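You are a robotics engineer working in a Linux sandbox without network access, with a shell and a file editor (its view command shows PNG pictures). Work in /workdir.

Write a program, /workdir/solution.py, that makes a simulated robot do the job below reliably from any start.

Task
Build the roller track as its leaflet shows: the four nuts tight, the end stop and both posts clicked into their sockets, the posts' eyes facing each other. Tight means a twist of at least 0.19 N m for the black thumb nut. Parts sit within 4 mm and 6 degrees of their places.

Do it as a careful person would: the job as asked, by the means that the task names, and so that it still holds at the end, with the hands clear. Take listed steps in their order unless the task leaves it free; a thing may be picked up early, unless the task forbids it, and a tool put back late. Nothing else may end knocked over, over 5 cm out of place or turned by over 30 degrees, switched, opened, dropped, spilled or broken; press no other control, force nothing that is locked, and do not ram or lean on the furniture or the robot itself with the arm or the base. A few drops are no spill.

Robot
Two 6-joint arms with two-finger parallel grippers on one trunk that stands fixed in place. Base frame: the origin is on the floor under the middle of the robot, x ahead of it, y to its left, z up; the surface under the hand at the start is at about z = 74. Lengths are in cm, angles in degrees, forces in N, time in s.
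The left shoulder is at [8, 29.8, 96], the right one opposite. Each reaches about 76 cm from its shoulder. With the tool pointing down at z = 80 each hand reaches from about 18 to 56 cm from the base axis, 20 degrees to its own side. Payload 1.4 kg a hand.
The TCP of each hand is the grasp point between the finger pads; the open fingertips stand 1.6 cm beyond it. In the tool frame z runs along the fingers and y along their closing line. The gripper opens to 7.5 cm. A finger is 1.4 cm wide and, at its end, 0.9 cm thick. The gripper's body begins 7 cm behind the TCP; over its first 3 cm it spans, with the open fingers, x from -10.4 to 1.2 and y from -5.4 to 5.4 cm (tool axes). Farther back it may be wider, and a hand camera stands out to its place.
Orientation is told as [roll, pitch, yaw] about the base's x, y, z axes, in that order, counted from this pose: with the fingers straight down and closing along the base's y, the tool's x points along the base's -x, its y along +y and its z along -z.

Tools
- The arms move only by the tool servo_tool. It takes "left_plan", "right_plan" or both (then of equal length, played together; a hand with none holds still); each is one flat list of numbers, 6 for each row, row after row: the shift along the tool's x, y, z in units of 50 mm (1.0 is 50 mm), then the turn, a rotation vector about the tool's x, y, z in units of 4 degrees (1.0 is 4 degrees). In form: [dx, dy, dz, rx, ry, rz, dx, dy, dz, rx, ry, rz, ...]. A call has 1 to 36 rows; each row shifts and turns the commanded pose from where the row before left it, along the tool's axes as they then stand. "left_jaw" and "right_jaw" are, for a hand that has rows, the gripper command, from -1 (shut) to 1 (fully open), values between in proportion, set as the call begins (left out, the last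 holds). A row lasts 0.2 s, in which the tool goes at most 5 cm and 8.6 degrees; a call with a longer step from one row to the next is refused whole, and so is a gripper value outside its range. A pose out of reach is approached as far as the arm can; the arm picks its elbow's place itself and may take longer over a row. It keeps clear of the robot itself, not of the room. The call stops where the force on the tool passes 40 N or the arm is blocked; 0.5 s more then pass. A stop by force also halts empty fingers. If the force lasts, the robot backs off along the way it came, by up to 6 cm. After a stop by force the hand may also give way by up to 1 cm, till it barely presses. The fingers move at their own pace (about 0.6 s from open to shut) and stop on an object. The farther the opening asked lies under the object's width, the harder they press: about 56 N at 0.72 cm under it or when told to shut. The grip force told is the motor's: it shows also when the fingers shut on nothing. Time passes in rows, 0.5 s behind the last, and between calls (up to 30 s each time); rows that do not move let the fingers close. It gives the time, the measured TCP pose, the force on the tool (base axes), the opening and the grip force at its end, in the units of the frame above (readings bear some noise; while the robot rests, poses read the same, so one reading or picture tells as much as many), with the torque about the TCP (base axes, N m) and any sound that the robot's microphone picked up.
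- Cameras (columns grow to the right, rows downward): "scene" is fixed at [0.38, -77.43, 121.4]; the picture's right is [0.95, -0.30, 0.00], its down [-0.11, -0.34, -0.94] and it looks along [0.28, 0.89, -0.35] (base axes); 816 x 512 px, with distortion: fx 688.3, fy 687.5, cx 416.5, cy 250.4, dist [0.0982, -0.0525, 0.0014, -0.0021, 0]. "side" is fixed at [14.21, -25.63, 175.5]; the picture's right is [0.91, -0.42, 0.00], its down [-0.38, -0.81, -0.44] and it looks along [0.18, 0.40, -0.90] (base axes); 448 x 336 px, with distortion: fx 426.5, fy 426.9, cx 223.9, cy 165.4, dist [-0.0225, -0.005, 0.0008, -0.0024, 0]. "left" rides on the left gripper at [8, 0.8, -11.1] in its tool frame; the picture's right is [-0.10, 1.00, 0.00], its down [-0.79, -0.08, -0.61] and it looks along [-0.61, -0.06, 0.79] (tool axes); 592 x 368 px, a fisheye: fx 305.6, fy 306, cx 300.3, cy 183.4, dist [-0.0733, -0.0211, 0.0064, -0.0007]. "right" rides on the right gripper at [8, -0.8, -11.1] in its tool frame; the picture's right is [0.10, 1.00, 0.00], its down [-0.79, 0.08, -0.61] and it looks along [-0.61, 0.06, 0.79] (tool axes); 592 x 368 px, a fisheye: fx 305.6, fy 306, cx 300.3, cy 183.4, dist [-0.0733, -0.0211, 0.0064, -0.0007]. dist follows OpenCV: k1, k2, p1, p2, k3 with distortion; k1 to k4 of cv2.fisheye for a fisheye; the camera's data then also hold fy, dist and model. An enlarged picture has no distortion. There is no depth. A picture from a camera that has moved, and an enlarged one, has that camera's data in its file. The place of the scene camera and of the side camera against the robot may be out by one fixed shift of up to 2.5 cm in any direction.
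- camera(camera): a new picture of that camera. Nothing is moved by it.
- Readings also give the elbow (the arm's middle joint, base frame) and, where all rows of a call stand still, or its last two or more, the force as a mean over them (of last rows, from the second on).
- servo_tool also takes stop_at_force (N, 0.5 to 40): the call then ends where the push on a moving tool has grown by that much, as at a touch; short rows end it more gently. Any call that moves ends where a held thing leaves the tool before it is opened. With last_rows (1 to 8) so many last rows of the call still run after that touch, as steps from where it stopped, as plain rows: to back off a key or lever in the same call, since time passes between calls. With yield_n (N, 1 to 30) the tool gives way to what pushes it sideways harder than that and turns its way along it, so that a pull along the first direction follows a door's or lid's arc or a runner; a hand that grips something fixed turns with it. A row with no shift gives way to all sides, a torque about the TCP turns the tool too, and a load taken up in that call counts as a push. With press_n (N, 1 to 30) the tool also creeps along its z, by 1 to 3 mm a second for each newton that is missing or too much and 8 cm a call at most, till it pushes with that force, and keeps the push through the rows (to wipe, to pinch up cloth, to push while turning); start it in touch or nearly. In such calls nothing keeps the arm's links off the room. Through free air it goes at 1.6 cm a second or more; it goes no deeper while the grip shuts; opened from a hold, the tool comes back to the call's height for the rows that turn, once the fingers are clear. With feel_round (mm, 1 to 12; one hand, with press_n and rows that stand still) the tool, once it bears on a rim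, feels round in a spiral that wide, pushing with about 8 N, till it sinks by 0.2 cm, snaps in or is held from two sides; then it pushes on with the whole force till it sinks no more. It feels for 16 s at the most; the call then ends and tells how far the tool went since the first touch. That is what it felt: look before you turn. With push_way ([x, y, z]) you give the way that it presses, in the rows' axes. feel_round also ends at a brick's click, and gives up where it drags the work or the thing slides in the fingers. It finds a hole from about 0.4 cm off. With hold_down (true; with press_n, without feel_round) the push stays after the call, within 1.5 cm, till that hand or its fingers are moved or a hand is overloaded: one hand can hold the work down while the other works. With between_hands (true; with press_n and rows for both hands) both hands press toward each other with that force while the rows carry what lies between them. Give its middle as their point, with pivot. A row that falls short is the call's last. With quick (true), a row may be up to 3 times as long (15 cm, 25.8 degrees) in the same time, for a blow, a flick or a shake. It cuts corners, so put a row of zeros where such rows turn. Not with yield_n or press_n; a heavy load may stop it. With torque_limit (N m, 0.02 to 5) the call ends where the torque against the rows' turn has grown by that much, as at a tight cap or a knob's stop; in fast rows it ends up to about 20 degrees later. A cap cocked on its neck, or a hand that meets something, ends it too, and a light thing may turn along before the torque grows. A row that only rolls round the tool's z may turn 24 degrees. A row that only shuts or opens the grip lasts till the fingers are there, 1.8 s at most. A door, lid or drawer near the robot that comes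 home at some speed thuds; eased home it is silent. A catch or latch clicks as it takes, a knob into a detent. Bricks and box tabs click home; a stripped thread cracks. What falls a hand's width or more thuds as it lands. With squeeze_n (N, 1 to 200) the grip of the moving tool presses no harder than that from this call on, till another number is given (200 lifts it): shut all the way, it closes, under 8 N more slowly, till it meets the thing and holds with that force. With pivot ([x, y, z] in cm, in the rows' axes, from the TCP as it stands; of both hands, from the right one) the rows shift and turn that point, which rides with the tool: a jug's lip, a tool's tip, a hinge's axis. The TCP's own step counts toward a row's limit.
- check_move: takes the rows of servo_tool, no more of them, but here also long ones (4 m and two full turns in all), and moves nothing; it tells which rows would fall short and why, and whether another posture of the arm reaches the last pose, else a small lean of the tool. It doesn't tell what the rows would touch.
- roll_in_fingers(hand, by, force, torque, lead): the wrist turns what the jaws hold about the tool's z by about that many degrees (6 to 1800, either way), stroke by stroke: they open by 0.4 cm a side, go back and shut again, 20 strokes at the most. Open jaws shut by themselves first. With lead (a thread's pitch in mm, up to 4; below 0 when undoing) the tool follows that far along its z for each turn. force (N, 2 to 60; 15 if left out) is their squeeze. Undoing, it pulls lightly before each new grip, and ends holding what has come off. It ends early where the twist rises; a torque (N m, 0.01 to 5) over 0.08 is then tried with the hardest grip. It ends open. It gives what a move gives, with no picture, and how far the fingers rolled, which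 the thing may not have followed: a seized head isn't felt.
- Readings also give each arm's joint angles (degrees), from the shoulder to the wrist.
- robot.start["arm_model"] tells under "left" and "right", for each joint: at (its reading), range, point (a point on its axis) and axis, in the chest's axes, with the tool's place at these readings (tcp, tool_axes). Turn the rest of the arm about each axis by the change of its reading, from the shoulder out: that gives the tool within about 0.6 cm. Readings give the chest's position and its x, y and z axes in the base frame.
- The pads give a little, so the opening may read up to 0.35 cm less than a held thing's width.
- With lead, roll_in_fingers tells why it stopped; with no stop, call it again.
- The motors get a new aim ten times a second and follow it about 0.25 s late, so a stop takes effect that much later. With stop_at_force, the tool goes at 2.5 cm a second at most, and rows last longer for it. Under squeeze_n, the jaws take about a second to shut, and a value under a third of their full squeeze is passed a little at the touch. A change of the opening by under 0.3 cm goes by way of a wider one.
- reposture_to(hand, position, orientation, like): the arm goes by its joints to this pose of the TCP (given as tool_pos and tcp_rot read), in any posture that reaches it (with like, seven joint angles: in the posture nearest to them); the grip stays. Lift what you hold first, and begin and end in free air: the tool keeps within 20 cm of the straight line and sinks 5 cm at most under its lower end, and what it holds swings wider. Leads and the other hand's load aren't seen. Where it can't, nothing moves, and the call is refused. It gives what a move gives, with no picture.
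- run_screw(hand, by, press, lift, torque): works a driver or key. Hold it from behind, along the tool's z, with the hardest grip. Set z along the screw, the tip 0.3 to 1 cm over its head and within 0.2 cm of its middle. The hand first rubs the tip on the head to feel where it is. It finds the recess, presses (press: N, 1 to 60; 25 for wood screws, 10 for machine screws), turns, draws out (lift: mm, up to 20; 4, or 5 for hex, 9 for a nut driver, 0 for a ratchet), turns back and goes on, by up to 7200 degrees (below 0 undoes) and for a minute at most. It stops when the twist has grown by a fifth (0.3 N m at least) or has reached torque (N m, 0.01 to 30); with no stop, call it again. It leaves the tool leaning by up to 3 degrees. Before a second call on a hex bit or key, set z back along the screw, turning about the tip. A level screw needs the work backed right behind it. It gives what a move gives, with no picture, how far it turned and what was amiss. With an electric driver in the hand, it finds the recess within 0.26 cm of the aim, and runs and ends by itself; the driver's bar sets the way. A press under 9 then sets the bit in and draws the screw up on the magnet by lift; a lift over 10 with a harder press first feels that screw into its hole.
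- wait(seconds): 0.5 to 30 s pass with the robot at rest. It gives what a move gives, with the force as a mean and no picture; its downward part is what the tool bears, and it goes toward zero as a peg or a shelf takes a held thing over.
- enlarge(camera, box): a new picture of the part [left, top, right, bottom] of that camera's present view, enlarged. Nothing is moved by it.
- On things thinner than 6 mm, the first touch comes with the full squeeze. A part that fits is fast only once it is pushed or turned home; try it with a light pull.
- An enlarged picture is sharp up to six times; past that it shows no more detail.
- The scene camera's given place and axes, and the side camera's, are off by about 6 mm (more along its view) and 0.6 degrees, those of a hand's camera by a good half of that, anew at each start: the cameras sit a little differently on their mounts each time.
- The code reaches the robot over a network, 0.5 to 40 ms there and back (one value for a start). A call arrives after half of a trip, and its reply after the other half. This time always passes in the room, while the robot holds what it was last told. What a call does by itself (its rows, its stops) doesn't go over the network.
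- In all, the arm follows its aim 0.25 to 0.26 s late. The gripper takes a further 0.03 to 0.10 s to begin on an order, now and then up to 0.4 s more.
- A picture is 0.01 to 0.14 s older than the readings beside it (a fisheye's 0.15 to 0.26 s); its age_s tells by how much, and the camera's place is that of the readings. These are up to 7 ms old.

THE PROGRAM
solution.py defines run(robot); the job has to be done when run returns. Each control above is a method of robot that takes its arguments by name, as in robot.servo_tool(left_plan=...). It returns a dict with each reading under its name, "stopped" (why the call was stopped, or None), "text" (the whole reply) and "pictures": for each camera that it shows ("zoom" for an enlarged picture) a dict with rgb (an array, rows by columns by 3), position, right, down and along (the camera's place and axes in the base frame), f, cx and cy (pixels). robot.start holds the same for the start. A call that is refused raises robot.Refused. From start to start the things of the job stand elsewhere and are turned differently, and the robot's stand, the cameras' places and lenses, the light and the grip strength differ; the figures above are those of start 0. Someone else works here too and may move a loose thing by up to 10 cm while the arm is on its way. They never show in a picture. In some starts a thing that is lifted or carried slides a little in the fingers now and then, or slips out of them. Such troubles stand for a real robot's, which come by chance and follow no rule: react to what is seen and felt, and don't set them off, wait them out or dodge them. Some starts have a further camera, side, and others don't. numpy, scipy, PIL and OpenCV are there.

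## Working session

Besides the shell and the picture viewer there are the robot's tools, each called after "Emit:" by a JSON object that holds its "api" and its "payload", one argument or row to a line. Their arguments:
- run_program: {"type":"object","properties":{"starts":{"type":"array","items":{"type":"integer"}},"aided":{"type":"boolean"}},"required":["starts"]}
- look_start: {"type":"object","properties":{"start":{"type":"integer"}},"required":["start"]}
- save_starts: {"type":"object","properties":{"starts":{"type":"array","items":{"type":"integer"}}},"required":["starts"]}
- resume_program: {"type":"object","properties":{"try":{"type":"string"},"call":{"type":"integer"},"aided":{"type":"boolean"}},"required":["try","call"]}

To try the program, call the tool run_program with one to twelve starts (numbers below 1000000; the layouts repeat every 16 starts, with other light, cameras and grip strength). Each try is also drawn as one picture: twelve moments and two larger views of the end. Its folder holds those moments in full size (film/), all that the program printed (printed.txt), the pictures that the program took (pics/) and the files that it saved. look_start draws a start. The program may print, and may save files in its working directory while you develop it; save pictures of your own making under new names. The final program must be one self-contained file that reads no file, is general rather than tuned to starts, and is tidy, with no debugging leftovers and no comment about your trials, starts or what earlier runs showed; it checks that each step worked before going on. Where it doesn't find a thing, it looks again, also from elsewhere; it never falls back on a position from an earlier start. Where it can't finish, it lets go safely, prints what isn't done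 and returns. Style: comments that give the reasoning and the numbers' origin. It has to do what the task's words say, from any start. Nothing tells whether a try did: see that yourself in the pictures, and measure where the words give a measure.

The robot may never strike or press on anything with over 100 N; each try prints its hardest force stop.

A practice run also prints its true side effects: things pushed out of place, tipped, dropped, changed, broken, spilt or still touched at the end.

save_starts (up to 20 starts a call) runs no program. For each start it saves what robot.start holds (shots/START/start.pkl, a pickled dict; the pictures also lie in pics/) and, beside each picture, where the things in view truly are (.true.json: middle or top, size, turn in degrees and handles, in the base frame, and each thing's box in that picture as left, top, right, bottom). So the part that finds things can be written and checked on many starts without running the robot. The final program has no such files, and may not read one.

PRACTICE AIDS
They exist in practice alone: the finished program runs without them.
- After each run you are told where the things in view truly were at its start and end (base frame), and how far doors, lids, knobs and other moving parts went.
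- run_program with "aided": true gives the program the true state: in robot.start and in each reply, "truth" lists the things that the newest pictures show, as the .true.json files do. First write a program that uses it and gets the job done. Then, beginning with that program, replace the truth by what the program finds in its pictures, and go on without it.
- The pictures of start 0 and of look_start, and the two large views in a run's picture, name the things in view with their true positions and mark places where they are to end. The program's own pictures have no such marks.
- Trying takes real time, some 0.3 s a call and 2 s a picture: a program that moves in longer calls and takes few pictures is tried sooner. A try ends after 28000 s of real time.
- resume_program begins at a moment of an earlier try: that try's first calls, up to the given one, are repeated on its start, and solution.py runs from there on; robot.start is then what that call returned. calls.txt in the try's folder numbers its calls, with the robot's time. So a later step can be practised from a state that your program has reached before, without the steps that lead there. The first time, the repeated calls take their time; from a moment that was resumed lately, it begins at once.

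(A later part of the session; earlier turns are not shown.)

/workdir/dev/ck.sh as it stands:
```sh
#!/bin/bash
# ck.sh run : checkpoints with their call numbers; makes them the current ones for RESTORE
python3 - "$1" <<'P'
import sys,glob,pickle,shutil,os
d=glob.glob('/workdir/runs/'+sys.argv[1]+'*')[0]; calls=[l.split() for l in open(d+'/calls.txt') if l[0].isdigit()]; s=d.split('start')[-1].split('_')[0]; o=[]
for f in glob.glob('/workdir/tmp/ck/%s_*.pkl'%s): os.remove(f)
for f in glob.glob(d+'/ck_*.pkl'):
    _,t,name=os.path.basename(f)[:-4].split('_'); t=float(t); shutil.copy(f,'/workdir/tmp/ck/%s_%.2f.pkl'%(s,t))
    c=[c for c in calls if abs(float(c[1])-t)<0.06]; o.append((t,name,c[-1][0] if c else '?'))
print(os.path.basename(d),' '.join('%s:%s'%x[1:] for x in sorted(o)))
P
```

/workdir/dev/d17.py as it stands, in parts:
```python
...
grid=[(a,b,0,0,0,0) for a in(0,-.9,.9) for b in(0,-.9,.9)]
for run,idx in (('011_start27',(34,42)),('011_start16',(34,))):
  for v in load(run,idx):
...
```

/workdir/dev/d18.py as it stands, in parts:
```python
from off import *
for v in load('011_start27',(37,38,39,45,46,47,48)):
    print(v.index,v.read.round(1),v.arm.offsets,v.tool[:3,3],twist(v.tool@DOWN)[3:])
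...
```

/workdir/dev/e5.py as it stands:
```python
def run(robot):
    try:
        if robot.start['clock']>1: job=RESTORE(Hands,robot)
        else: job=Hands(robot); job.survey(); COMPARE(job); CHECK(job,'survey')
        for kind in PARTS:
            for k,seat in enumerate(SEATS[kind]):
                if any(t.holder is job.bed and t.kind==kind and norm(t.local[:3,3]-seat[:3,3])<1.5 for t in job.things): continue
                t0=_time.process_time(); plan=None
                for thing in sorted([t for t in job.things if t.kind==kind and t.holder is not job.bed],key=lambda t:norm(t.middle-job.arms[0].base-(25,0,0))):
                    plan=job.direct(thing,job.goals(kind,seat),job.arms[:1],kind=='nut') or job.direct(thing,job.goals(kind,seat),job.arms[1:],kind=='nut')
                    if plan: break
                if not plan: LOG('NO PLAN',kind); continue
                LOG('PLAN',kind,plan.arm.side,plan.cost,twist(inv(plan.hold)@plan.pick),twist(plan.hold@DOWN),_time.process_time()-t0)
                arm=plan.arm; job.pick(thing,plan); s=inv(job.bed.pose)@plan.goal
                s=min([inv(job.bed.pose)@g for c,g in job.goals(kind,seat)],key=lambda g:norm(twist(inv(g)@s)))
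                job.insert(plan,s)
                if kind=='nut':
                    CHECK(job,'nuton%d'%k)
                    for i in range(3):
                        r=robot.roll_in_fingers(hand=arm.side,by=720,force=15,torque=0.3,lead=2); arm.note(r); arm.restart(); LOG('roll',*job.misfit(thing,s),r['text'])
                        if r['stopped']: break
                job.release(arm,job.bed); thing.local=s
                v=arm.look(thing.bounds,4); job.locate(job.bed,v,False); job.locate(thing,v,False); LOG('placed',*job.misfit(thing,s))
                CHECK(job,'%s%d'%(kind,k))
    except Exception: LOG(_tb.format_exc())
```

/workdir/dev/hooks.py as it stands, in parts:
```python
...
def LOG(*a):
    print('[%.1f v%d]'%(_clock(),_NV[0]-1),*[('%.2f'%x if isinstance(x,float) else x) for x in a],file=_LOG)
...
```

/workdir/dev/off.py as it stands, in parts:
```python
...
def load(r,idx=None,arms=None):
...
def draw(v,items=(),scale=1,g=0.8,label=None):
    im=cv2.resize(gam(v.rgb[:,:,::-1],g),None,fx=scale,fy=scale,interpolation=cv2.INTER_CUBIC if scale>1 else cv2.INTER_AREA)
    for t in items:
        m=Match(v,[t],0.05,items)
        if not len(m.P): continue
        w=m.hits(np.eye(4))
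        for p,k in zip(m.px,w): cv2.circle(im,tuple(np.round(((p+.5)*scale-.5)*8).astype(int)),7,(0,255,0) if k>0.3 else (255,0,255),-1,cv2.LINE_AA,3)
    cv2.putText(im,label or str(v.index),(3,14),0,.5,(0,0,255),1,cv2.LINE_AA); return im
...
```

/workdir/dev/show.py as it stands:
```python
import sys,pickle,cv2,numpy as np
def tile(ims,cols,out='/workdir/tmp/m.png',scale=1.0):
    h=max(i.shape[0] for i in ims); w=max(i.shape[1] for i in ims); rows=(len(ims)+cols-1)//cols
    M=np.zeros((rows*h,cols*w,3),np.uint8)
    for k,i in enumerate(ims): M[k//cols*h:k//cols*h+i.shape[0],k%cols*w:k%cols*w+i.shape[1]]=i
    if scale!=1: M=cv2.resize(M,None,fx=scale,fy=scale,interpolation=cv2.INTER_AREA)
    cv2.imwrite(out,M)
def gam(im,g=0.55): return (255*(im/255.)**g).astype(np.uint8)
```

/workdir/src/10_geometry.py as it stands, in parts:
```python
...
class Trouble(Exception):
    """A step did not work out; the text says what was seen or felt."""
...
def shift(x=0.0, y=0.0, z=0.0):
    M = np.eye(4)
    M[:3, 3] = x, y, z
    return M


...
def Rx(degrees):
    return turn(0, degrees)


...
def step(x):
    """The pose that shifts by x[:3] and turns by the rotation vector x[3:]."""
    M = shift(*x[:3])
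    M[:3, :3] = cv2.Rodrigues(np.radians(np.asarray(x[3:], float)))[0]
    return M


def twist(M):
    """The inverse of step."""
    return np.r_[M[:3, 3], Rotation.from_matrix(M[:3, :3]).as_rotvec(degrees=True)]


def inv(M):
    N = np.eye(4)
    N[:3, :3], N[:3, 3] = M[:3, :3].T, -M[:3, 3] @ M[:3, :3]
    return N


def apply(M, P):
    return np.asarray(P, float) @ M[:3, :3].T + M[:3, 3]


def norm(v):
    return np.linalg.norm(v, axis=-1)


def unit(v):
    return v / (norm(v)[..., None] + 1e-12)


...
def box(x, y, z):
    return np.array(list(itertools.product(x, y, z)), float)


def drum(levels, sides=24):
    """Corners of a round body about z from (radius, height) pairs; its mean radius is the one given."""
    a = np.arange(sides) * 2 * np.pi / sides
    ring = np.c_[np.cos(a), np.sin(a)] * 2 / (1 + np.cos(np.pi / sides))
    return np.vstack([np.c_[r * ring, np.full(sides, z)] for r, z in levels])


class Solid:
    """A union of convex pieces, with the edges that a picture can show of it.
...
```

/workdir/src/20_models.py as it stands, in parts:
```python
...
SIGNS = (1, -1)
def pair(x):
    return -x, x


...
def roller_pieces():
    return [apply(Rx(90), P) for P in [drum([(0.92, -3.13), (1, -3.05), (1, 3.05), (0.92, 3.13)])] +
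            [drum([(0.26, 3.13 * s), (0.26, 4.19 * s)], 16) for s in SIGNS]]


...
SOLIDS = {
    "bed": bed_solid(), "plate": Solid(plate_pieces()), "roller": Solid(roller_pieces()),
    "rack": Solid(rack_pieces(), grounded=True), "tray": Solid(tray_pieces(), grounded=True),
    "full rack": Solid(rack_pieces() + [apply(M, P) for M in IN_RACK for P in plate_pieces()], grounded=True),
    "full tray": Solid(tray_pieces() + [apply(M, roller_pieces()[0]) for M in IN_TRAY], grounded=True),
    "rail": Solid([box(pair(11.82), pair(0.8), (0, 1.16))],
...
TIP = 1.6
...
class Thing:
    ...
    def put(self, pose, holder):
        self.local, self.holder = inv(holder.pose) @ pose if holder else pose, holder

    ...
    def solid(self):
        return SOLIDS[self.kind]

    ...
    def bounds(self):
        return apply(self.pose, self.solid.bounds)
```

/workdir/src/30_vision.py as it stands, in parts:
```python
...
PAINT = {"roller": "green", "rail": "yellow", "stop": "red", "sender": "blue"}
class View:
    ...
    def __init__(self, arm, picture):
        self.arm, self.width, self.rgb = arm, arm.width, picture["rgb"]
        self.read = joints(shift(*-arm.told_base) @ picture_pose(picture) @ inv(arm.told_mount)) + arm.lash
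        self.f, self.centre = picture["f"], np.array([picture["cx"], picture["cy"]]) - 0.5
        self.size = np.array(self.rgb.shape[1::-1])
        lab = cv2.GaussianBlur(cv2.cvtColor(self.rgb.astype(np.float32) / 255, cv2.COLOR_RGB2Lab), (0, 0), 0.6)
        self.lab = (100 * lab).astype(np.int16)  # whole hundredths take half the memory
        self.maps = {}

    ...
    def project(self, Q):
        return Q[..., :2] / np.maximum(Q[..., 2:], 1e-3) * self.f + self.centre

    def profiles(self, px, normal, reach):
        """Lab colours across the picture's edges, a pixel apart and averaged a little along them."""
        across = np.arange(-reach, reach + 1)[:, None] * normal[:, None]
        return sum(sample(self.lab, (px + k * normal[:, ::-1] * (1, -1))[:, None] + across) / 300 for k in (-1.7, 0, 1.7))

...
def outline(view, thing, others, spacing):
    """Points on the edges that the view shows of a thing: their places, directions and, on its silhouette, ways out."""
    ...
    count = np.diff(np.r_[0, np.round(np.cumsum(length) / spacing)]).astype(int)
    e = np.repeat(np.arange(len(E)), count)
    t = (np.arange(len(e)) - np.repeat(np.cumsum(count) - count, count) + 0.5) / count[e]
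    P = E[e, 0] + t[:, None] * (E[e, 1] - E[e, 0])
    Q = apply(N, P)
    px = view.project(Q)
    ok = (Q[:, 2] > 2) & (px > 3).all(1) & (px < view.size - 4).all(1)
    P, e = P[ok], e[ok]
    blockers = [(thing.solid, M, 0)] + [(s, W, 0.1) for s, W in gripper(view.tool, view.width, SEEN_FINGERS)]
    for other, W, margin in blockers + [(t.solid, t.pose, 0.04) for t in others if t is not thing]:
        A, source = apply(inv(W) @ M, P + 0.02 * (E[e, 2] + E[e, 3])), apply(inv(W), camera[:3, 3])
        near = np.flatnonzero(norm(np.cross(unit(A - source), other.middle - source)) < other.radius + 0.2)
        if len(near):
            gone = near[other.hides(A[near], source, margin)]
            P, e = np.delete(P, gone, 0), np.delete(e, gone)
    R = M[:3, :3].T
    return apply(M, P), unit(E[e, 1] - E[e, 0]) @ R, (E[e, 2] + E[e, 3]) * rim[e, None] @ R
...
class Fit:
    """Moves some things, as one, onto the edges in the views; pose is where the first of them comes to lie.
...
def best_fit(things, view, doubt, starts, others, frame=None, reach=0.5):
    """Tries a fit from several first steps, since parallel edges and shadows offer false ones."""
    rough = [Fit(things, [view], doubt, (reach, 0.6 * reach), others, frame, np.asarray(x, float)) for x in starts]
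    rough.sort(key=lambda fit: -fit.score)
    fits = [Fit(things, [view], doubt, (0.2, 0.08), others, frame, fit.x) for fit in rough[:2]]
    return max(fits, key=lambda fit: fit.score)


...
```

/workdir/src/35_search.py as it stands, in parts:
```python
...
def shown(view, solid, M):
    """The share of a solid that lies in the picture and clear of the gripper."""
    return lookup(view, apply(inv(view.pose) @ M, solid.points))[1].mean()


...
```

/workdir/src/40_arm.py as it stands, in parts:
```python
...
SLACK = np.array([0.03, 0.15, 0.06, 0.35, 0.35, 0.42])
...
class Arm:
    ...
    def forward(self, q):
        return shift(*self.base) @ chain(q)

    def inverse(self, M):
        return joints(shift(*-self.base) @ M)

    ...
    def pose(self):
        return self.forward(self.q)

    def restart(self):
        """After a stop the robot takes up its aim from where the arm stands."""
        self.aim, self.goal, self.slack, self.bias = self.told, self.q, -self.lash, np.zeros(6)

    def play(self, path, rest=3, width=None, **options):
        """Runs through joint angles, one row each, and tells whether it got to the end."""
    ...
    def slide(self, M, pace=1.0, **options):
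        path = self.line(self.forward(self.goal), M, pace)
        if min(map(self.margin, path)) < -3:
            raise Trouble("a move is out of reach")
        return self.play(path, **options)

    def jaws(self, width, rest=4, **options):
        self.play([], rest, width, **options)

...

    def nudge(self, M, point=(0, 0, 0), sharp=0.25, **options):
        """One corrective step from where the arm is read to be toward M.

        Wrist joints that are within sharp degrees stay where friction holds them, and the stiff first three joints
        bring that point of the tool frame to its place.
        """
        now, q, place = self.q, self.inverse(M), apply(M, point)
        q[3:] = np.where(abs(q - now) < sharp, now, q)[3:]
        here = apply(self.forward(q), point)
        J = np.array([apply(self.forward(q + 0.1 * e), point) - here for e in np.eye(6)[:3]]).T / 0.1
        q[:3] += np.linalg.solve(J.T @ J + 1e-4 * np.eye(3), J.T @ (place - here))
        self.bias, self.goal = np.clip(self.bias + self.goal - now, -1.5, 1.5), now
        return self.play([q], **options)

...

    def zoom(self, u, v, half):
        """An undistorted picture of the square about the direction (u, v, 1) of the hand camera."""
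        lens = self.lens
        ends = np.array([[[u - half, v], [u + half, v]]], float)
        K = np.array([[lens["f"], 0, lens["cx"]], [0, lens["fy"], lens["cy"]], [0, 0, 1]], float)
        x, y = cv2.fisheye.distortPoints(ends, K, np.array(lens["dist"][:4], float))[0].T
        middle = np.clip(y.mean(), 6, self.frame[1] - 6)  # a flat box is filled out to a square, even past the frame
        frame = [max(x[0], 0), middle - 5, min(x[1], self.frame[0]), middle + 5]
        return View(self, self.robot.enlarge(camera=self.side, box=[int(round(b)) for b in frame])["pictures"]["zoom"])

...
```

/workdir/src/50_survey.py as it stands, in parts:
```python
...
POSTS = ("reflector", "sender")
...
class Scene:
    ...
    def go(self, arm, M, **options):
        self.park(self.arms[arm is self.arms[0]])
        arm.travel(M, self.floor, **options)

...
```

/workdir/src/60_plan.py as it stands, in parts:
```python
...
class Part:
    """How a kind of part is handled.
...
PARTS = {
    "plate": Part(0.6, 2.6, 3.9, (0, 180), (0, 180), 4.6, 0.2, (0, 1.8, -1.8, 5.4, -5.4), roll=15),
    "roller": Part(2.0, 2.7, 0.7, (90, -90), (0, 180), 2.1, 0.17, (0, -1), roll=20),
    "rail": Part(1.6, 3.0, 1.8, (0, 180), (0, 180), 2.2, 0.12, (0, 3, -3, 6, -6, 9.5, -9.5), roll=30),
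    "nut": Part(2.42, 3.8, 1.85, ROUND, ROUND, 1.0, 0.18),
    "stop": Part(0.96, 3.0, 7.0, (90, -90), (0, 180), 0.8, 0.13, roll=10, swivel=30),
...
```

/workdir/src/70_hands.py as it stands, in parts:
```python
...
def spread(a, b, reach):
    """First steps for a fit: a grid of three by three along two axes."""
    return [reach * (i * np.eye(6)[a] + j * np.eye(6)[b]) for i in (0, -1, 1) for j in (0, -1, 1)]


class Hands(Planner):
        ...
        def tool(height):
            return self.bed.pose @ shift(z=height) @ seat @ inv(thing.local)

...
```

View /workdir/tmp/m.png

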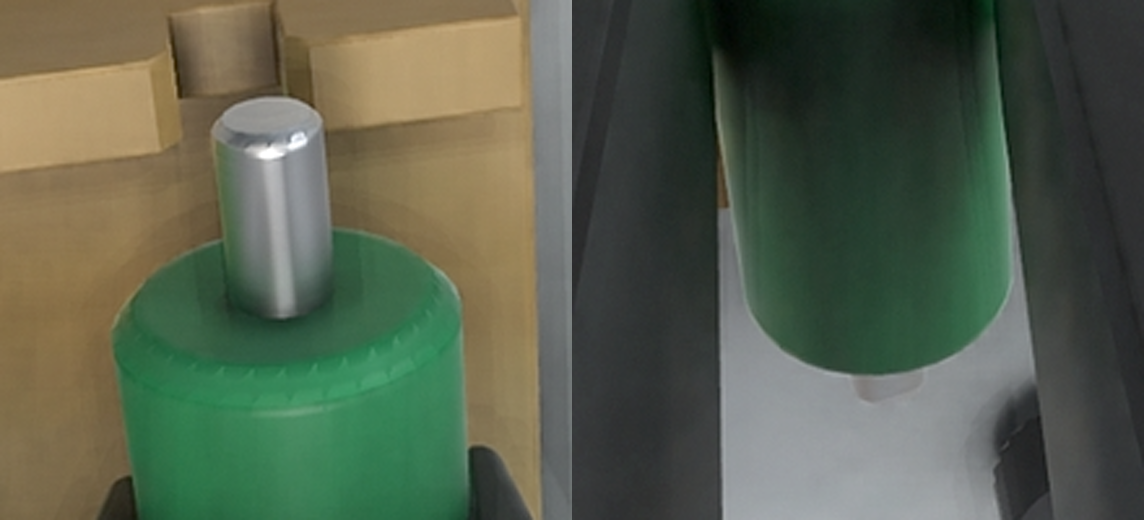

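```bash
cd /workdir/dev; cat > d21.py <<'E'
from off import *
import off
def mk(r,L,c,pr=.26,pl=4.19):
    return Solid([apply(Rx(90), P) for P in [drum([(r-c,-L),(r,-L+c),(r,L-c),(r-c,L)],32)]+[drum([(pr,L*s),(pr,pl*s)],16) for s in SIGNS]])
PAINT.clear()
for run,i in (('014',34),('014',35),('011_start27',34),('011_start27',42),('011_start16',34)):
    v=load(run,[i])[0]; T=v.things; G=[t for t in T if t.kind in('tray','roller') and norm(t.pose[:3,3]-T[1].pose[:3,3])<9]
    for t in G: t.put(t.pose,None)
    SOLIDS['roller']=mk(1,3.13,.08)
    f=best_fit(G,v,(.7,.7,.4,.5,.5,2),spread(0,1,.8),T)
    for t in G: t.local=f.move@t.pose
    f=Fit(G[:1],[v],(.5,.5,.5,1,1,1),(.2,.08),T); print(run,i,'tray alone',f.x,f.score,f.count)
    for t in G: t.local=f.move@t.pose
    # signed silhouette offsets of the rollers, in cm
    for t in G[1:]:
        if shown(v,t.solid,t.pose)<.5: continue
        P,al,out=outline(v,t,T,3); N=inv(v.pose); Q=apply(N,P); px=v.project(Q)
        n=unit(v.project(apply(N,P+.01*al))-px)[:,::-1]*(1,-1); s=np.sign(np.sum((v.project(apply(N,P+.01*out))-px)*n,1).round(6)); n=n*np.where(s==0,1,s)[:,None]
        c=v.profiles(px,n,14); g=norm(c[:,2:,1:]-c[:,:-2,1:]); k=g.argmax(1); off=(k-13)*Q[:,2]/v.f
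        L=apply(inv(t.pose),P); al=al@t.pose[:3,:3]; cam=apply(inv(t.pose),v.pose[:3,3]); sg=np.sign(cam[1]); body=np.hypot(L[:,0],L[:,2])>.8
        sel={'L':body&(abs(al[:,1])>.99)&(L[:,0]<0)&(s!=0),'R':body&(abs(al[:,1])>.99)&(L[:,0]>0)&(s!=0),'far':body&(abs(al[:,1])<.1)&(L[:,1]*sg<0)&(abs(L[:,0])<.5)&(s!=0),'near':body&(abs(al[:,1])<.1)&(L[:,1]*sg>0)&(s!=0)&(abs(L[:,0])<.75)}
        print('   cam',cam,{a:(round(float(np.median(off[m])),3),int(m.sum())) for a,m in sel.items() if m.sum()>3})
E
python3 d21.py
```

```text
014 34 tray alone [-0.03  0.01  0.01  0.09 -0.1  -0.06] 0.9042013503155683 398
   cam [ 2.98  8.84 17.06] {'L': (-0.047, 80), 'R': (0.046, 55)}
   cam [-0.62  8.84 17.06] {'L': (-0.049, 78), 'R': (0.047, 78), 'far': (-0.025, 14)}
014 35 tray alone [-0.02  0.02  0.02  0.05 -0.   -0.11] 0.8684255184093881 400
   cam [ 3.07  8.81 13.96] {'L': (-0.034, 81), 'R': (0.033, 55)}
   cam [-0.56  8.78 13.95] {'L': (-0.018, 103), 'R': (0.017, 104), 'far': (-0.018, 16)}
011_start27 34 tray alone [-0.01  0.02  0.03  0.1  -0.05 -0.06] 0.847791763294267 447
   cam [ 4.79  9.39 17.5 ] {'L': (-0.02, 95), 'R': (0.019, 77), 'far': (-0.021, 7)}
   cam [ 1.19  9.39 17.5 ] {'L': (-0.037, 60), 'R': (0.037, 93), 'far': (-0.021, 16)}
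011_start27 42 tray alone [-0.02  0.    0.01 -0.03  0.15 -0.07] 0.7824909898274304 585
   cam [ 3.55 11.25 16.34] {'L': (-0.019, 90), 'R': (0.018, 49)}
   cam [-0.05 11.25 16.34] {'L': (-0.036, 87), 'R': (0.038, 88), 'far': (-0.021, 15)}
011_start16 34 tray alone [-0.03 -0.02 -0.02 -0.14 -0.1  -0.01] 0.9073904853421535 420
   cam [ 2.12  8.86 16.75] {'L': (-0.039, 94), 'R': (0.035, 94), 'far': (-0.021, 16)}
   cam [-1.48  8.86 16.75] {'L': (-0.053, 58), 'R': (0.04, 98)}
```

```bash
cd /workdir/dev; cat > d22.py <<'E'
from off import *
ims=[]
for run,i in (('014',36),('014',38),('011_start27',36),('011_start27',44),('011_start16',36)):
    v=load(run,[i])[0]; T=v.things; h=v.arm.held; nom=h.local.copy()
    f=best_fit([h],v,(.5,.04,.5,.2,3,.25),spread(0,2,.4),T,v.tool,.3); h.put(f.pose,v.arm); t=h
    print(run,i,'local',h.local[:3,3],'from',nom[:3,3],f.x,f.score,'sd',np.sqrt(np.diag(np.linalg.inv(f.information+np.diag(1/np.square((.5,.04,.5,.2,3,.25)))))))
    P,al,out=outline(v,t,T,3); N=inv(v.pose); Q=apply(N,P); px=v.project(Q)
    n=unit(v.project(apply(N,P+.01*al))-px)[:,::-1]*(1,-1); s=np.sign(np.sum((v.project(apply(N,P+.01*out))-px)*n,1).round(6)); n=n*np.where(s==0,1,s)[:,None]
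    c=v.profiles(px,n,9); g=norm(c[:,2:,1:]-c[:,:-2,1:]); k=g.argmax(1); off=(k-8)*Q[:,2]/v.f
    L=apply(inv(v.tool),P)-h.local[:3,3]; al=al@v.tool[:3,:3]; body=np.hypot(L[:,1],L[:,2])>.8; ax=abs(al[:,0])>.99
    sel={'nL':ax&(L[:,1]<0)&(L[:,0]>0),'nR':ax&(L[:,1]>0)&(L[:,0]>0),'fL':ax&(L[:,1]<0)&(L[:,0]<0),'fR':ax&(L[:,1]>0)&(L[:,0]<0),'far':~ax&(L[:,0]<0),'near':~ax&(L[:,0]>0)}
    print('   ',{a:(round(float(np.mean(off[m&body&(s!=0)])),3),int((m&body&(s!=0)).sum())) for a,m in sel.items() if (m&body&(s!=0)).sum()>2})
    im=draw(v,[h],2); c0=(v.project(apply(N,h.pose[:3,3]))*2).astype(int); im=cv2.copyMakeBorder(im,600,600,600,600,0)[c0[1]+600-480:c0[1]+600+420,c0[0]+600-200:c0[0]+600+200]; ims.append(im)
tile(ims[:1]+ims[2:],4)
E
python3 d22.py
```

```text
014 36 local [-1.17  0.01  0.84] from [-0.89  0.1   0.72] [-0.31 -0.09  0.09  0.04  2.19  0.11] 0.48053227491398404 sd [0.02 0.01 0.03 0.2  0.22 0.13]
    {'nL': (-0.008, 19), 'nR': (0.0, 19), 'fL': (0.033, 4), 'far': (0.001, 39), 'near': (0.0, 46)}
014 38 local [-1.17 -0.    0.94] from [-1.25 -0.01  1.11] [ 0.04  0.   -0.21 -0.01  1.7   0.06] 0.5219470918730663 sd [0.02 0.01 0.04 0.2  0.26 0.15]
    {'nL': (0.0, 16), 'nR': (-0.018, 16), 'far': (-0.007, 33), 'near': (-0.013, 27)}
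011_start27 36 local [-1.63  0.    1.02] from [-1.   0.   0.7] [-0.65  0.    0.29  0.    1.59  0.21] 0.459037240639213 sd [0.02 0.01 0.04 0.2  0.23 0.12]
    {'nL': (0.003, 13), 'nR': (-0.012, 13), 'fL': (0.005, 4), 'far': (-0.004, 43), 'near': (-0.004, 43)}
011_start27 44 local [-1.48  0.    0.87] from [-0.92  0.    0.8 ] [-0.59  0.    0.04  0.    1.88  0.12] 0.2500672759334212 sd [0.02 0.01 0.04 0.2  0.21 0.12]
    {'nL': (0.008, 14), 'nR': (0.0, 14), 'fL': (0.012, 10), 'far': (-0.006, 8), 'near': (-0.003, 25)}
011_start16 36 local [-1.15 -0.01  1.33] from [-1.   0.   0.7] [-0.15 -0.01  0.63  0.01 -0.05  0.07] 0.42885421665743595 sd [0.02 0.01 0.03 0.2  0.24 0.12]
    {'nL': (0.014, 22), 'nR': (0.024, 22), 'far': (0.0, 43), 'near': (-0.017, 43)}
```

View /workdir/tmp/m.png

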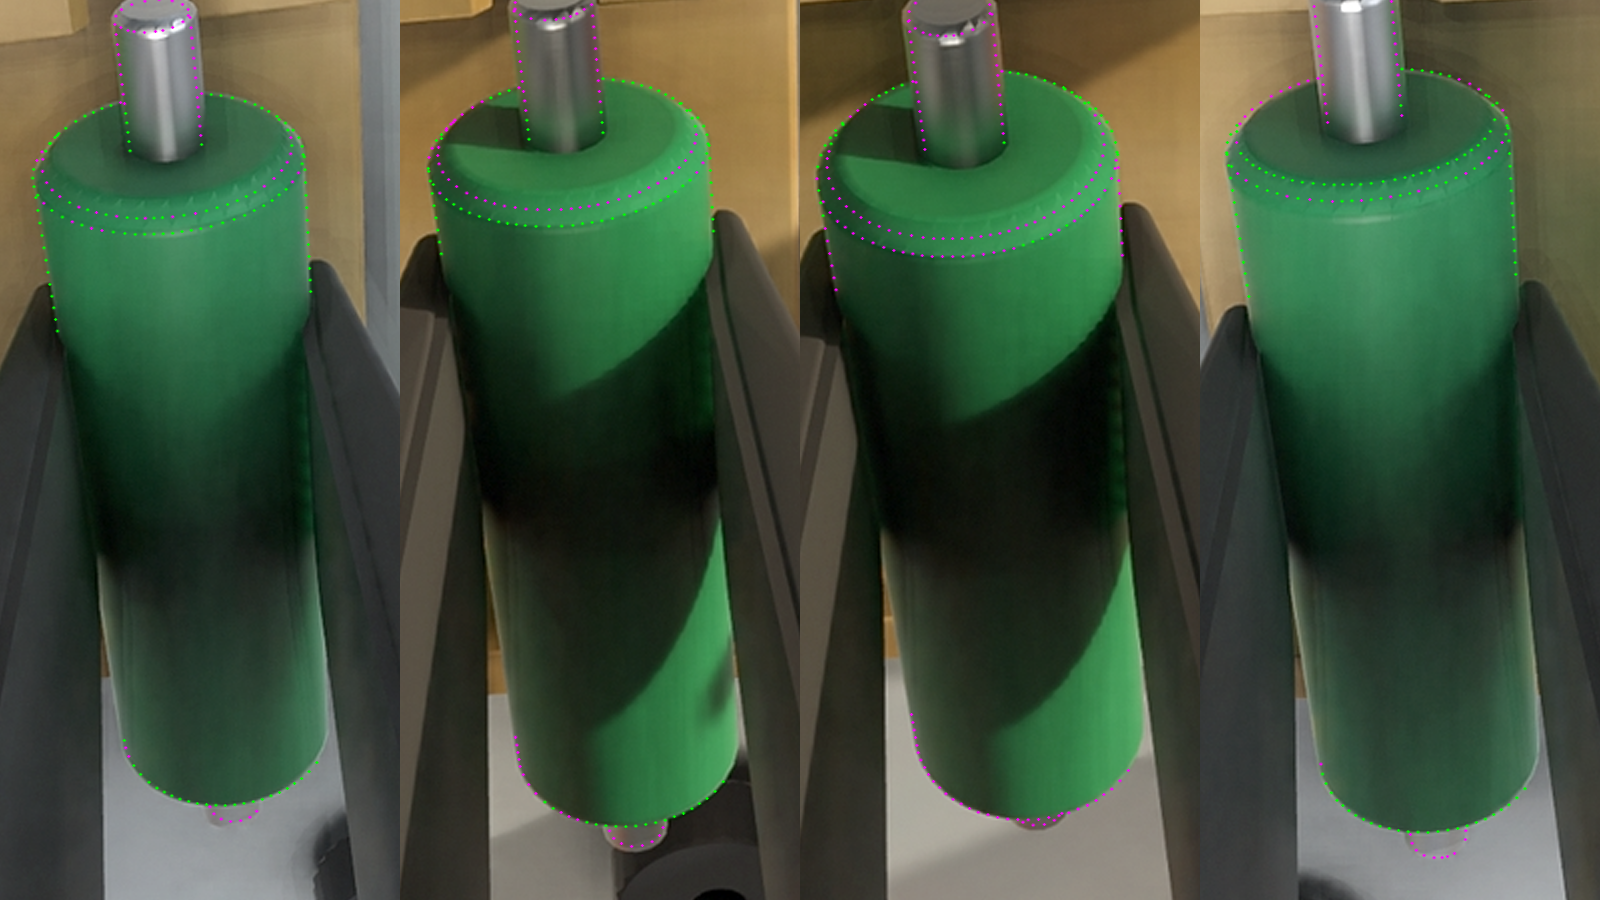

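```bash
cd /workdir/dev; sed -i 's/(s, W, 0.1) for s, W in gripper(view.tool/(s, W, 0.03) for s, W in gripper(view.tool/' ../src/30_vision.py; cat > d23.py <<'E'
from off import *
def mk(r,L,c,pr=.3,pl=4.2):
    return Solid([apply(Rx(90), P) for P in [drum([(r-c,-L),(r,-L+c),(r,L-c),(r-c,L)],24)]+[drum([(pr,L*s),(pr,(pl-.05)*s),(pr-.05,pl*s)],16) for s in SIGNS]])
vs=[load(run,[i])[0] for run,i in (('014',36),('014',38),('011_start27',36),('011_start27',44),('011_start16',36))]
for par in ((1,3.13,.08,.26),(1,3.1,.1,.3),(1,3.1,.12,.29),(1,3.05,.1,.29),(1,3.15,.12,.29)):
  SOLIDS['roller']=mk(*par); print(par); ims=[]
  for v in vs:
    T=v.things; h=v.arm.held; h.local=v.meta['held'][1]
    f=best_fit([h],v,(.5,.04,.5,.2,3,.25),spread(0,2,.4),T,v.tool,.3); h.put(f.pose,v.arm); t=h
    print('  ',h.local[:3,3],'ry %.1f'%(np.degrees(np.arcsin(h.local[2,1]*np.sign(h.local[0,1])))),'%.2f'%f.score)
    N=inv(v.pose); im=draw(v,[h],2); c0=(v.project(apply(N,h.pose[:3,3]))*2).astype(int); im=cv2.copyMakeBorder(im,600,600,600,600,0)[c0[1]+600-560:c0[1]+600+420,c0[0]+600-170:c0[0]+600+170]; ims.append(im)
  if par[1:3]==(3.1,.1): tile(ims[:1]+ims[2:],4)
E
python3 d23.py
```

```text
(1, 3.13, 0.08, 0.26)
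   [-1.24 -0.01  0.99] ry -0.3 0.44
   [-1.18 -0.    0.94] ry -3.2 0.50
   [-1.64 -0.    1.03] ry -1.6 0.45
   [-1.48 -0.    0.88] ry -8.0 0.25
   [-1.14 -0.02  1.3 ] ry -0.5 0.40
(1, 3.1, 0.1, 0.3)
   [-1.21  0.    0.96] ry 0.6 0.48
   [-1.14 -0.    0.92] ry -2.0 0.53
   [-1.58  0.    0.97] ry -0.8 0.48
   [-1.43  0.    0.82] ry -7.3 0.28
   [-1.13 -0.01  1.28] ry 0.5 0.46
(1, 3.1, 0.12, 0.29)
   [-1.12  0.01  0.8 ] ry -0.8 0.51
   [-1.12  0.    0.89] ry -2.0 0.54
   [-1.57  0.    0.95] ry -0.6 0.49
   [-1.41  0.    0.79] ry -7.2 0.28
   [-1.07 -0.    1.21] ry 0.4 0.48
(1, 3.05, 0.1, 0.29)
   [-1.11  0.01  0.83] ry 0.9 0.46
   [-1.05  0.    0.82] ry -1.7 0.52
   [-1.48  0.01  0.86] ry -0.4 0.48
   [-1.35  0.01  0.73] ry -6.9 0.26
   [-1.02 -0.    1.15] ry 1.0 0.45
(1, 3.15, 0.12, 0.29)
   [-1.21 -0.    0.94] ry -0.3 0.50
   [-1.16 -0.    0.93] ry -2.5 0.54
   [-1.61 -0.    0.99] ry -1.2 0.50
   [-1.45  0.    0.84] ry -7.6 0.28
   [-1.12 -0.01  1.27] ry -0.3 0.49
```

View /workdir/tmp/m.png

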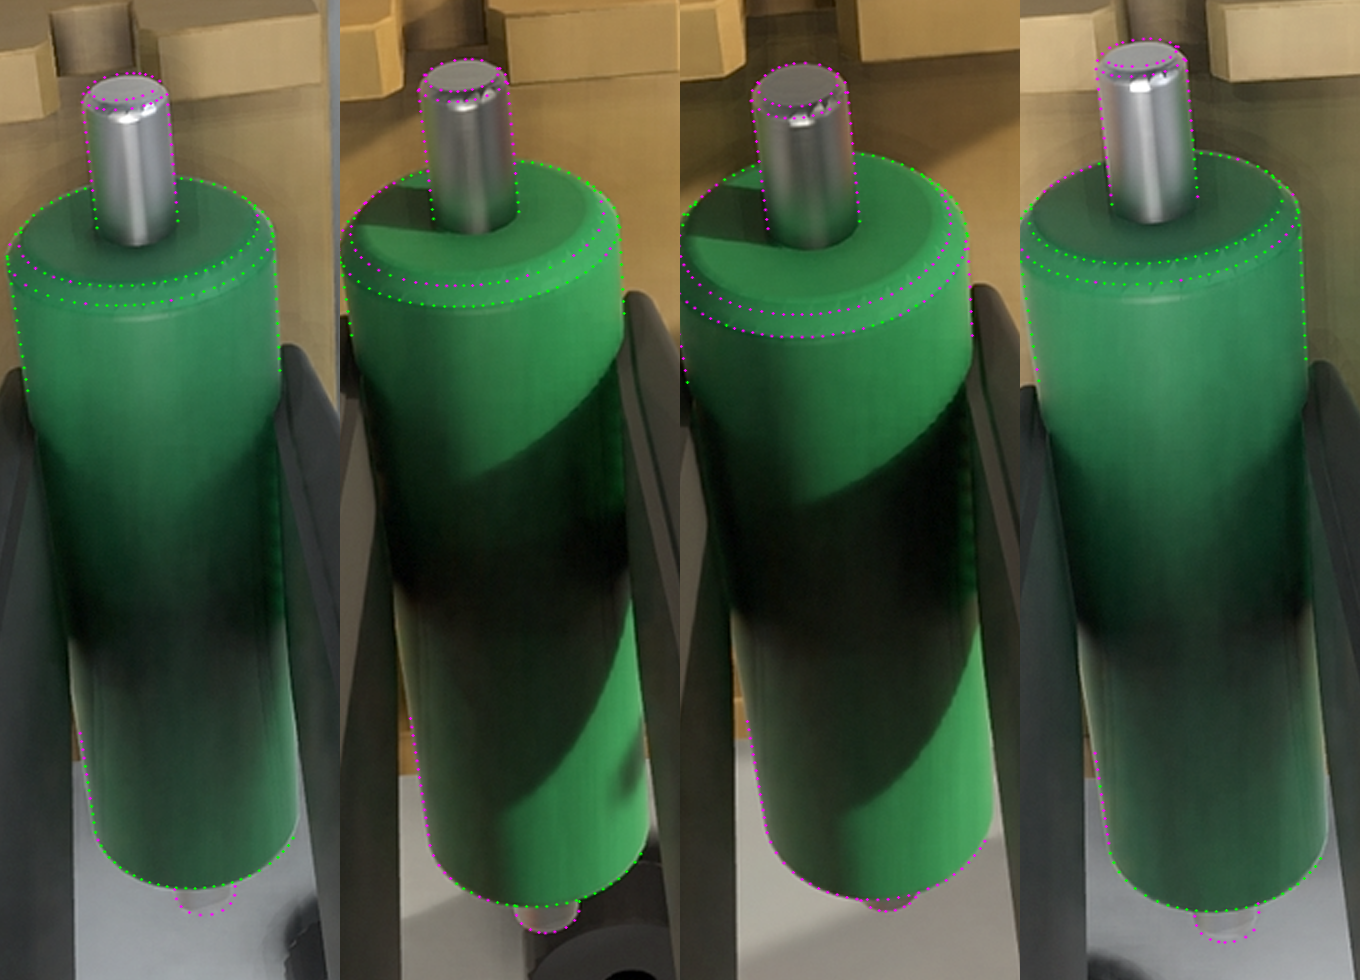

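```bash
cd /workdir; python3 - <<'E'
def sub(f,a,b,n=1):
    s=open(f).read(); assert a in s,(f,a); open(f,'w').write(s.replace(a,b) if n==0 else s.replace(a,b,n))
sub('src/20_models.py','''[drum([(0.92, -3.13), (1, -3.05), (1, 3.05), (0.92, 3.13)])] +
            [drum([(0.26, 3.13 * s), (0.26, 4.19 * s)], 16) for s in SIGNS]]''','''[drum([(0.88, -3.1), (1, -2.98), (1, 2.98), (0.88, 3.1)])] +
            [drum([(0.29, 3.1 * s), (0.29, 4.14 * s), (0.24, 4.19 * s)], 16) for s in SIGNS]]''')
sub('src/30_vision.py','''        self.arm, self.width, self.rgb = arm, arm.width, picture["rgb"]
''','''        self.arm, self.rgb = arm, picture["rgb"]
        self.width = max(arm.width, PARTS[arm.held.kind].width if arm.held else 0)  # the fingers give round a load
''')
s=open('src/40_arm.py').read()
a=s.index('    def nudge('); b=s.index('    def zoom(')
s=s[:a]+'''    def nudge(self, M, point, sharp, above=0.0, **options):
        """One step from where the arm is read to be, to bring a point of the tool frame above its place under M.

        Friction makes small moves of the wrist uncertain. So wrist joints that are within sharp degrees are aimed at
        the middle of the band in which it holds them, and the stiff first three joints make up for them.
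        """
        now, q, place = self.q, self.inverse(M), apply(M, point) + (0, 0, above)
        q[3:] = np.where(abs(q - now)[3:] < sharp, now[3:], q[3:])
        for _ in range(2):
            here = apply(self.forward(q), point)
            J = np.array([apply(self.forward(q + 0.1 * e), point) - here for e in np.eye(6)[:3]]).T / 0.1
            q[:3] += np.linalg.solve(J.T @ J + 1e-4 * np.eye(3), J.T @ (place - here))
        miss = self.goal - now
        crept = (self.slack == 0) & (abs(miss) > 0.12)  # so its aim has wandered to the edge of the band
        self.bias = np.clip(self.bias + miss + crept * np.sign(miss) * SLACK, -1.5, 1.5)
        self.goal, self.slack = now, np.zeros(6)
        return self.play([q], **options)

    def settle(self, M, point, within, sharp, above=0.0, tries=4):
        for _ in range(tries):
            off = apply(self.pose, point) - apply(M, point) - (0, 0, above)
            if norm(off) < within and abs(self.inverse(M) - self.q)[3:].max() < 1.5 * sharp:
                break
            self.nudge(M, point, sharp, above)

'''+s[b:]
open('src/40_arm.py','w').write(s)
sub('src/60_plan.py','"roller": Part(2.0, 2.7, 0.7, (90, -90), (0, 180), 2.1, 0.17','"roller": Part(2.0, 2.7, 0.7, (90, -90), (0, 180), 2.05, 0.2')
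E
cat > src/70_hands.py <<'E'
# ------------------------------------------------------------------------------------------------ taking and setting

def spread(a, b, reach):
    """First steps for a fit: a grid of three by three along two axes."""
    return [reach * (i * np.eye(6)[a] + j * np.eye(6)[b]) for i in (0, -1, 1) for j in (0, -1, 1)]


class Hands(Planner):
    def locate(self, thing, view, rough):
        """Puts a resting thing, with all that it holds, where the view shows it; tells whether the view does."""
        group = [thing] + [t for t in self.things if t.holder is thing]
        spin = 0.01 if thing.kind == "nut" else np.degrees(1 / thing.solid.radius)
        doubt = np.array([1, 1, 0.6, 0.7, 0.7, 0.6 * spin]) * (0.7 if rough else 0.25)
        if thing.holder:
            doubt[2:5] = 0.005, 0.03, 0.03
        if rough:
            fit = best_fit(group, view, doubt, spread(0, 1, 0.8), self.things)
        else:
            fit = Fit(group, [view], doubt, (0.3, 0.15, 0.08), self.things)
        LOG("locate", thing.kind, fit.x, fit.score, fit.count)
        if fit.score > 0.33:
            thing.put(fit.pose, thing.holder)
        return fit.score > 0.33

    def see_grip(self, view, plan):
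        """Measures how the held thing sits in the fingers, which centre it and square it but for its pitch.

        One picture tells its distance poorly, so what was known before counts for much, unless it has clearly slid.
        """
        thing = view.arm.held
        thing.local = plan.grip
        fit = Fit([thing], [view], (0.02, 0.04, 0.02, 0.2, 0.15, 0.25), (0.25, 0.15, 0.08), self.things, view.tool)
        slid = best_fit([thing], view, (0.3, 0.04, 0.3, 0.2, 3, 0.25), spread(0, 2, 0.4), self.things, view.tool, 0.3)
        LOG("grip", fit.x, fit.score, "or", slid.x, slid.score, fit.count)
        if slid.score > 1.15 * fit.score:
            fit, plan.grip = slid, step(slid.x * (1, 0, 1, 0, 1, 0)) @ plan.grip
        thing.put(fit.pose, view.arm)

    def pick(self, thing, plan):
        arm, part = plan.arm, PARTS[thing.kind]
        depth = thing.solid.bounds[-1, 2] - part.height + TIP  # how far the fingertips reach past its top

        def look(rough):
            view = arm.look(thing.bounds, 2.5 if rough or thing.holder else 1)
            if not (self.locate(thing.holder or thing, view, rough) and (not thing.holder or self.locate(thing, view, False))):
                raise Trouble("the %s does not show where it was" % thing.kind)
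            return thing.pose @ plan.pick

        self.go(arm, thing.pose @ plan.pick @ shift(z=-depth - 3.5), width=part.opening)
        M = look(True) @ shift(z=-depth - 0.6)
        arm.slide(M, 1.5)
        M = look(False)
        arm.settle(M @ shift(z=-depth - 0.6), (0, 0, TIP), 0.15, 0.8)
        arm.slide(M, 1.5)
        LOG("down", twist(inv(M) @ arm.pose), arm.force)
        arm.settle(M, (0, 0, TIP / 2), 0.12, 0.8, tries=2)
        LOG("down", twist(inv(M) @ arm.pose), arm.force)
        arm.jaws(0, 6, squeeze_n=200)
        LOG("shut", arm.width, arm.reply[arm.side + "_grip_force"], twist(inv(M) @ arm.pose))
        if abs(arm.width - part.width + 0.1) > 0.35:
            raise Trouble("the fingers shut to %.1f cm on the %s" % (arm.width, thing.kind))
        plan.grip = step(twist(inv(arm.pose) @ M) * (1, 0, 1, 0, 1, 0)) @ inv(plan.hold)
        arm.held, thing.holder, thing.local = thing, arm, plan.grip
        arm.slide(shift(z=2.5) @ M, 1.3)
        self.see_grip(arm.look(thing.bounds, 0.8), plan)

    def misfit(self, thing, seat):
        """The steps of a part's ends from their places in the seat, in the bed's frame."""
        P = thing.solid.bounds[::2] * ((0, 1, 0) if thing.kind == "roller" else (1, 1, 0))
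        return apply(inv(self.bed.pose) @ thing.pose, P) - apply(seat, P)

    def insert(self, plan, seat):
        arm = plan.arm
        thing, part = arm.held, PARTS[arm.held.kind]
        sharp = np.array([0.5, 0.5, np.degrees(0.04 / norm(thing.solid.bounds[0, :2]))])

        def tool(height):
            return self.bed.pose @ shift(z=height) @ seat @ inv(thing.local)

        def look(rough=False):
            around = apply(self.bed.pose @ seat, box(pair(4), pair(4), [0]))
            view = arm.look(np.vstack([thing.bounds, apply(self.bed.pose @ seat, thing.solid.bounds), around]), 1.5)
            if not self.locate(self.bed, view, rough):
                raise Trouble("the bed does not show where it was")
            self.see_grip(view, plan)

        def show(what):
            off = self.misfit(thing, seat)
            LOG(what, off[[0, 3]].ravel(), arm.force)

        def align():
            for _ in range(6):
                off = self.misfit(thing, seat) - (0, 0, part.entry + 0.4)
                show("  off")
                if norm(off[:, :2]).max() < 0.45 * part.play and abs(off[:, 2]).max() < 0.25:
                    break
                arm.nudge(tool(part.entry), thing.local[:3, 3], sharp, 0.4)

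        self.go(arm, tool(part.entry + 1.8))
        look(True)
        arm.slide(tool(part.entry + 0.6))
        for attempt in range(4):
            align()
            look()
            align()
            arm.nudge(tool(part.entry), thing.local[:3, 3], 9, -0.6)
            show("peck")
            look()
            show("seen")
            if self.misfit(thing, seat)[:, 2].max() < part.entry - 0.3:
                break
            arm.slide(tool(part.entry + 0.6))
        else:
            raise Trouble("the %s does not go in" % thing.kind)
        if thing.kind != "nut":
            arm.slide(tool(-0.3), 0.8)
            show("down")
        if thing.kind in ("stop",) + POSTS:
            LOG(arm.reply["text"])
            arm.play([], 10, press_n=20)
            show("press")
            LOG(arm.reply["text"])
            arm.restart()
        look()
        show("seen")

    def release(self, arm, holder):
        thing, part = arm.held, PARTS[arm.held.kind]
        thing.put(thing.pose, holder)
        arm.held = None
        arm.jaws(part.width + 0.7)
        arm.slide(arm.forward(arm.goal) @ shift(z=-4), 1.5)
E
sed -i "s/LOG('roll',\*job.misfit(thing,s),r\['text'\])/LOG('roll',job.misfit(thing,s).mean(0),r['text'])/; s/job.locate(thing,v,False); LOG('placed',\*job.misfit(thing,s))/f=Fit([thing],[v],(.2,.2,.3,1,1,1),(.3,.15,.08),job.things); LOG('placed',f.x,f.score)/" dev/e5.py
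./build.sh dev/e5.py; dev/ck.sh 014
```

```text
014_start16 survey:40 plate0:62 plate1:86
```

Emit:
{"api": "resume_program", "payload": {
  "try": "014_start16",
  "call": 86
}}

```text
start 16: the program ran to its end; ended at 379 s after 115 calls; force stops 0; side effects: none; picture: runs/015_start16/film.png
truly, at the start (base frame, cm): track bed middle [31.3, 27.6, 77.9], turned -95.0 degrees; notched side plate middle [50.4, 30.6, 77.1], turned -111.0 degrees; guide rail middle [50.0, -5.5, 74.6], turned -90.0 degrees; notched side plate middle [55.3, 28.8, 77.1], turned -111.0 degrees; guide rail middle [57.3, 5.8, 74.6], turned -96.0 degrees; track roller middle [29.3, 6.4, 76.0], turned -90.0 degrees; track roller middle [29.3, 2.8, 76.0], turned -90.0 degrees; track roller middle [29.3, -0.8, 76.0], turned -90.0 degrees; track roller middle [29.3, -4.4, 76.0], turned -90.0 degrees; track roller middle [29.3, -8.0, 76.0], turned -90.0 degrees; black thumb nut middle [39.8, 8.9, 74.7], turned 82.0 degrees; black thumb nut middle [39.9, -10.7, 74.7], turned -100.0 degrees; black thumb nut middle [21.8, -5.5, 74.7], turned -131.0 degrees; black thumb nut middle [42.1, -16.2, 74.7], turned -91.0 degrees; light sender middle [45.4, 6.0, 78.2], turned 102.0 degrees; reflector post middle [43.0, -2.4, 78.2], turned -102.0 degrees
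truly, at the end (base frame, cm): track bed middle [31.3, 27.6, 77.9], turned -95.0 degrees; notched side plate middle [34.9, 27.3, 77.3], turned 85.0 degrees; guide rail middle [50.0, -5.5, 74.6], turned -90.0 degrees; notched side plate middle [27.7, 27.9, 77.3], turned 85.0 degrees; guide rail middle [57.5, 5.7, 74.6], turned -96.0 degrees; track roller middle [31.8, 34.8, 78.4], turned -95.0 degrees; track roller middle [31.4, 31.2, 78.4], turned -95.0 degrees; track roller middle [31.1, 27.7, 78.4], turned -95.0 degrees; track roller middle [30.8, 24.1, 78.4], turned -95.0 degrees; track roller middle [30.5, 20.4, 78.4], turned -95.0 degrees; black thumb nut middle [39.8, 8.9, 74.7], turned 82.0 degrees; black thumb nut middle [39.9, -10.7, 74.7], turned -100.0 degrees; black thumb nut middle [21.8, -5.5, 74.7], turned -131.0 degrees; black thumb nut middle [42.1, -16.2, 74.7], turned -91.0 degrees; light sender middle [45.4, 6.0, 78.2], turned 102.0 degrees; reflector post middle [43.0, -2.4, 78.2], turned -102.0 degrees
```

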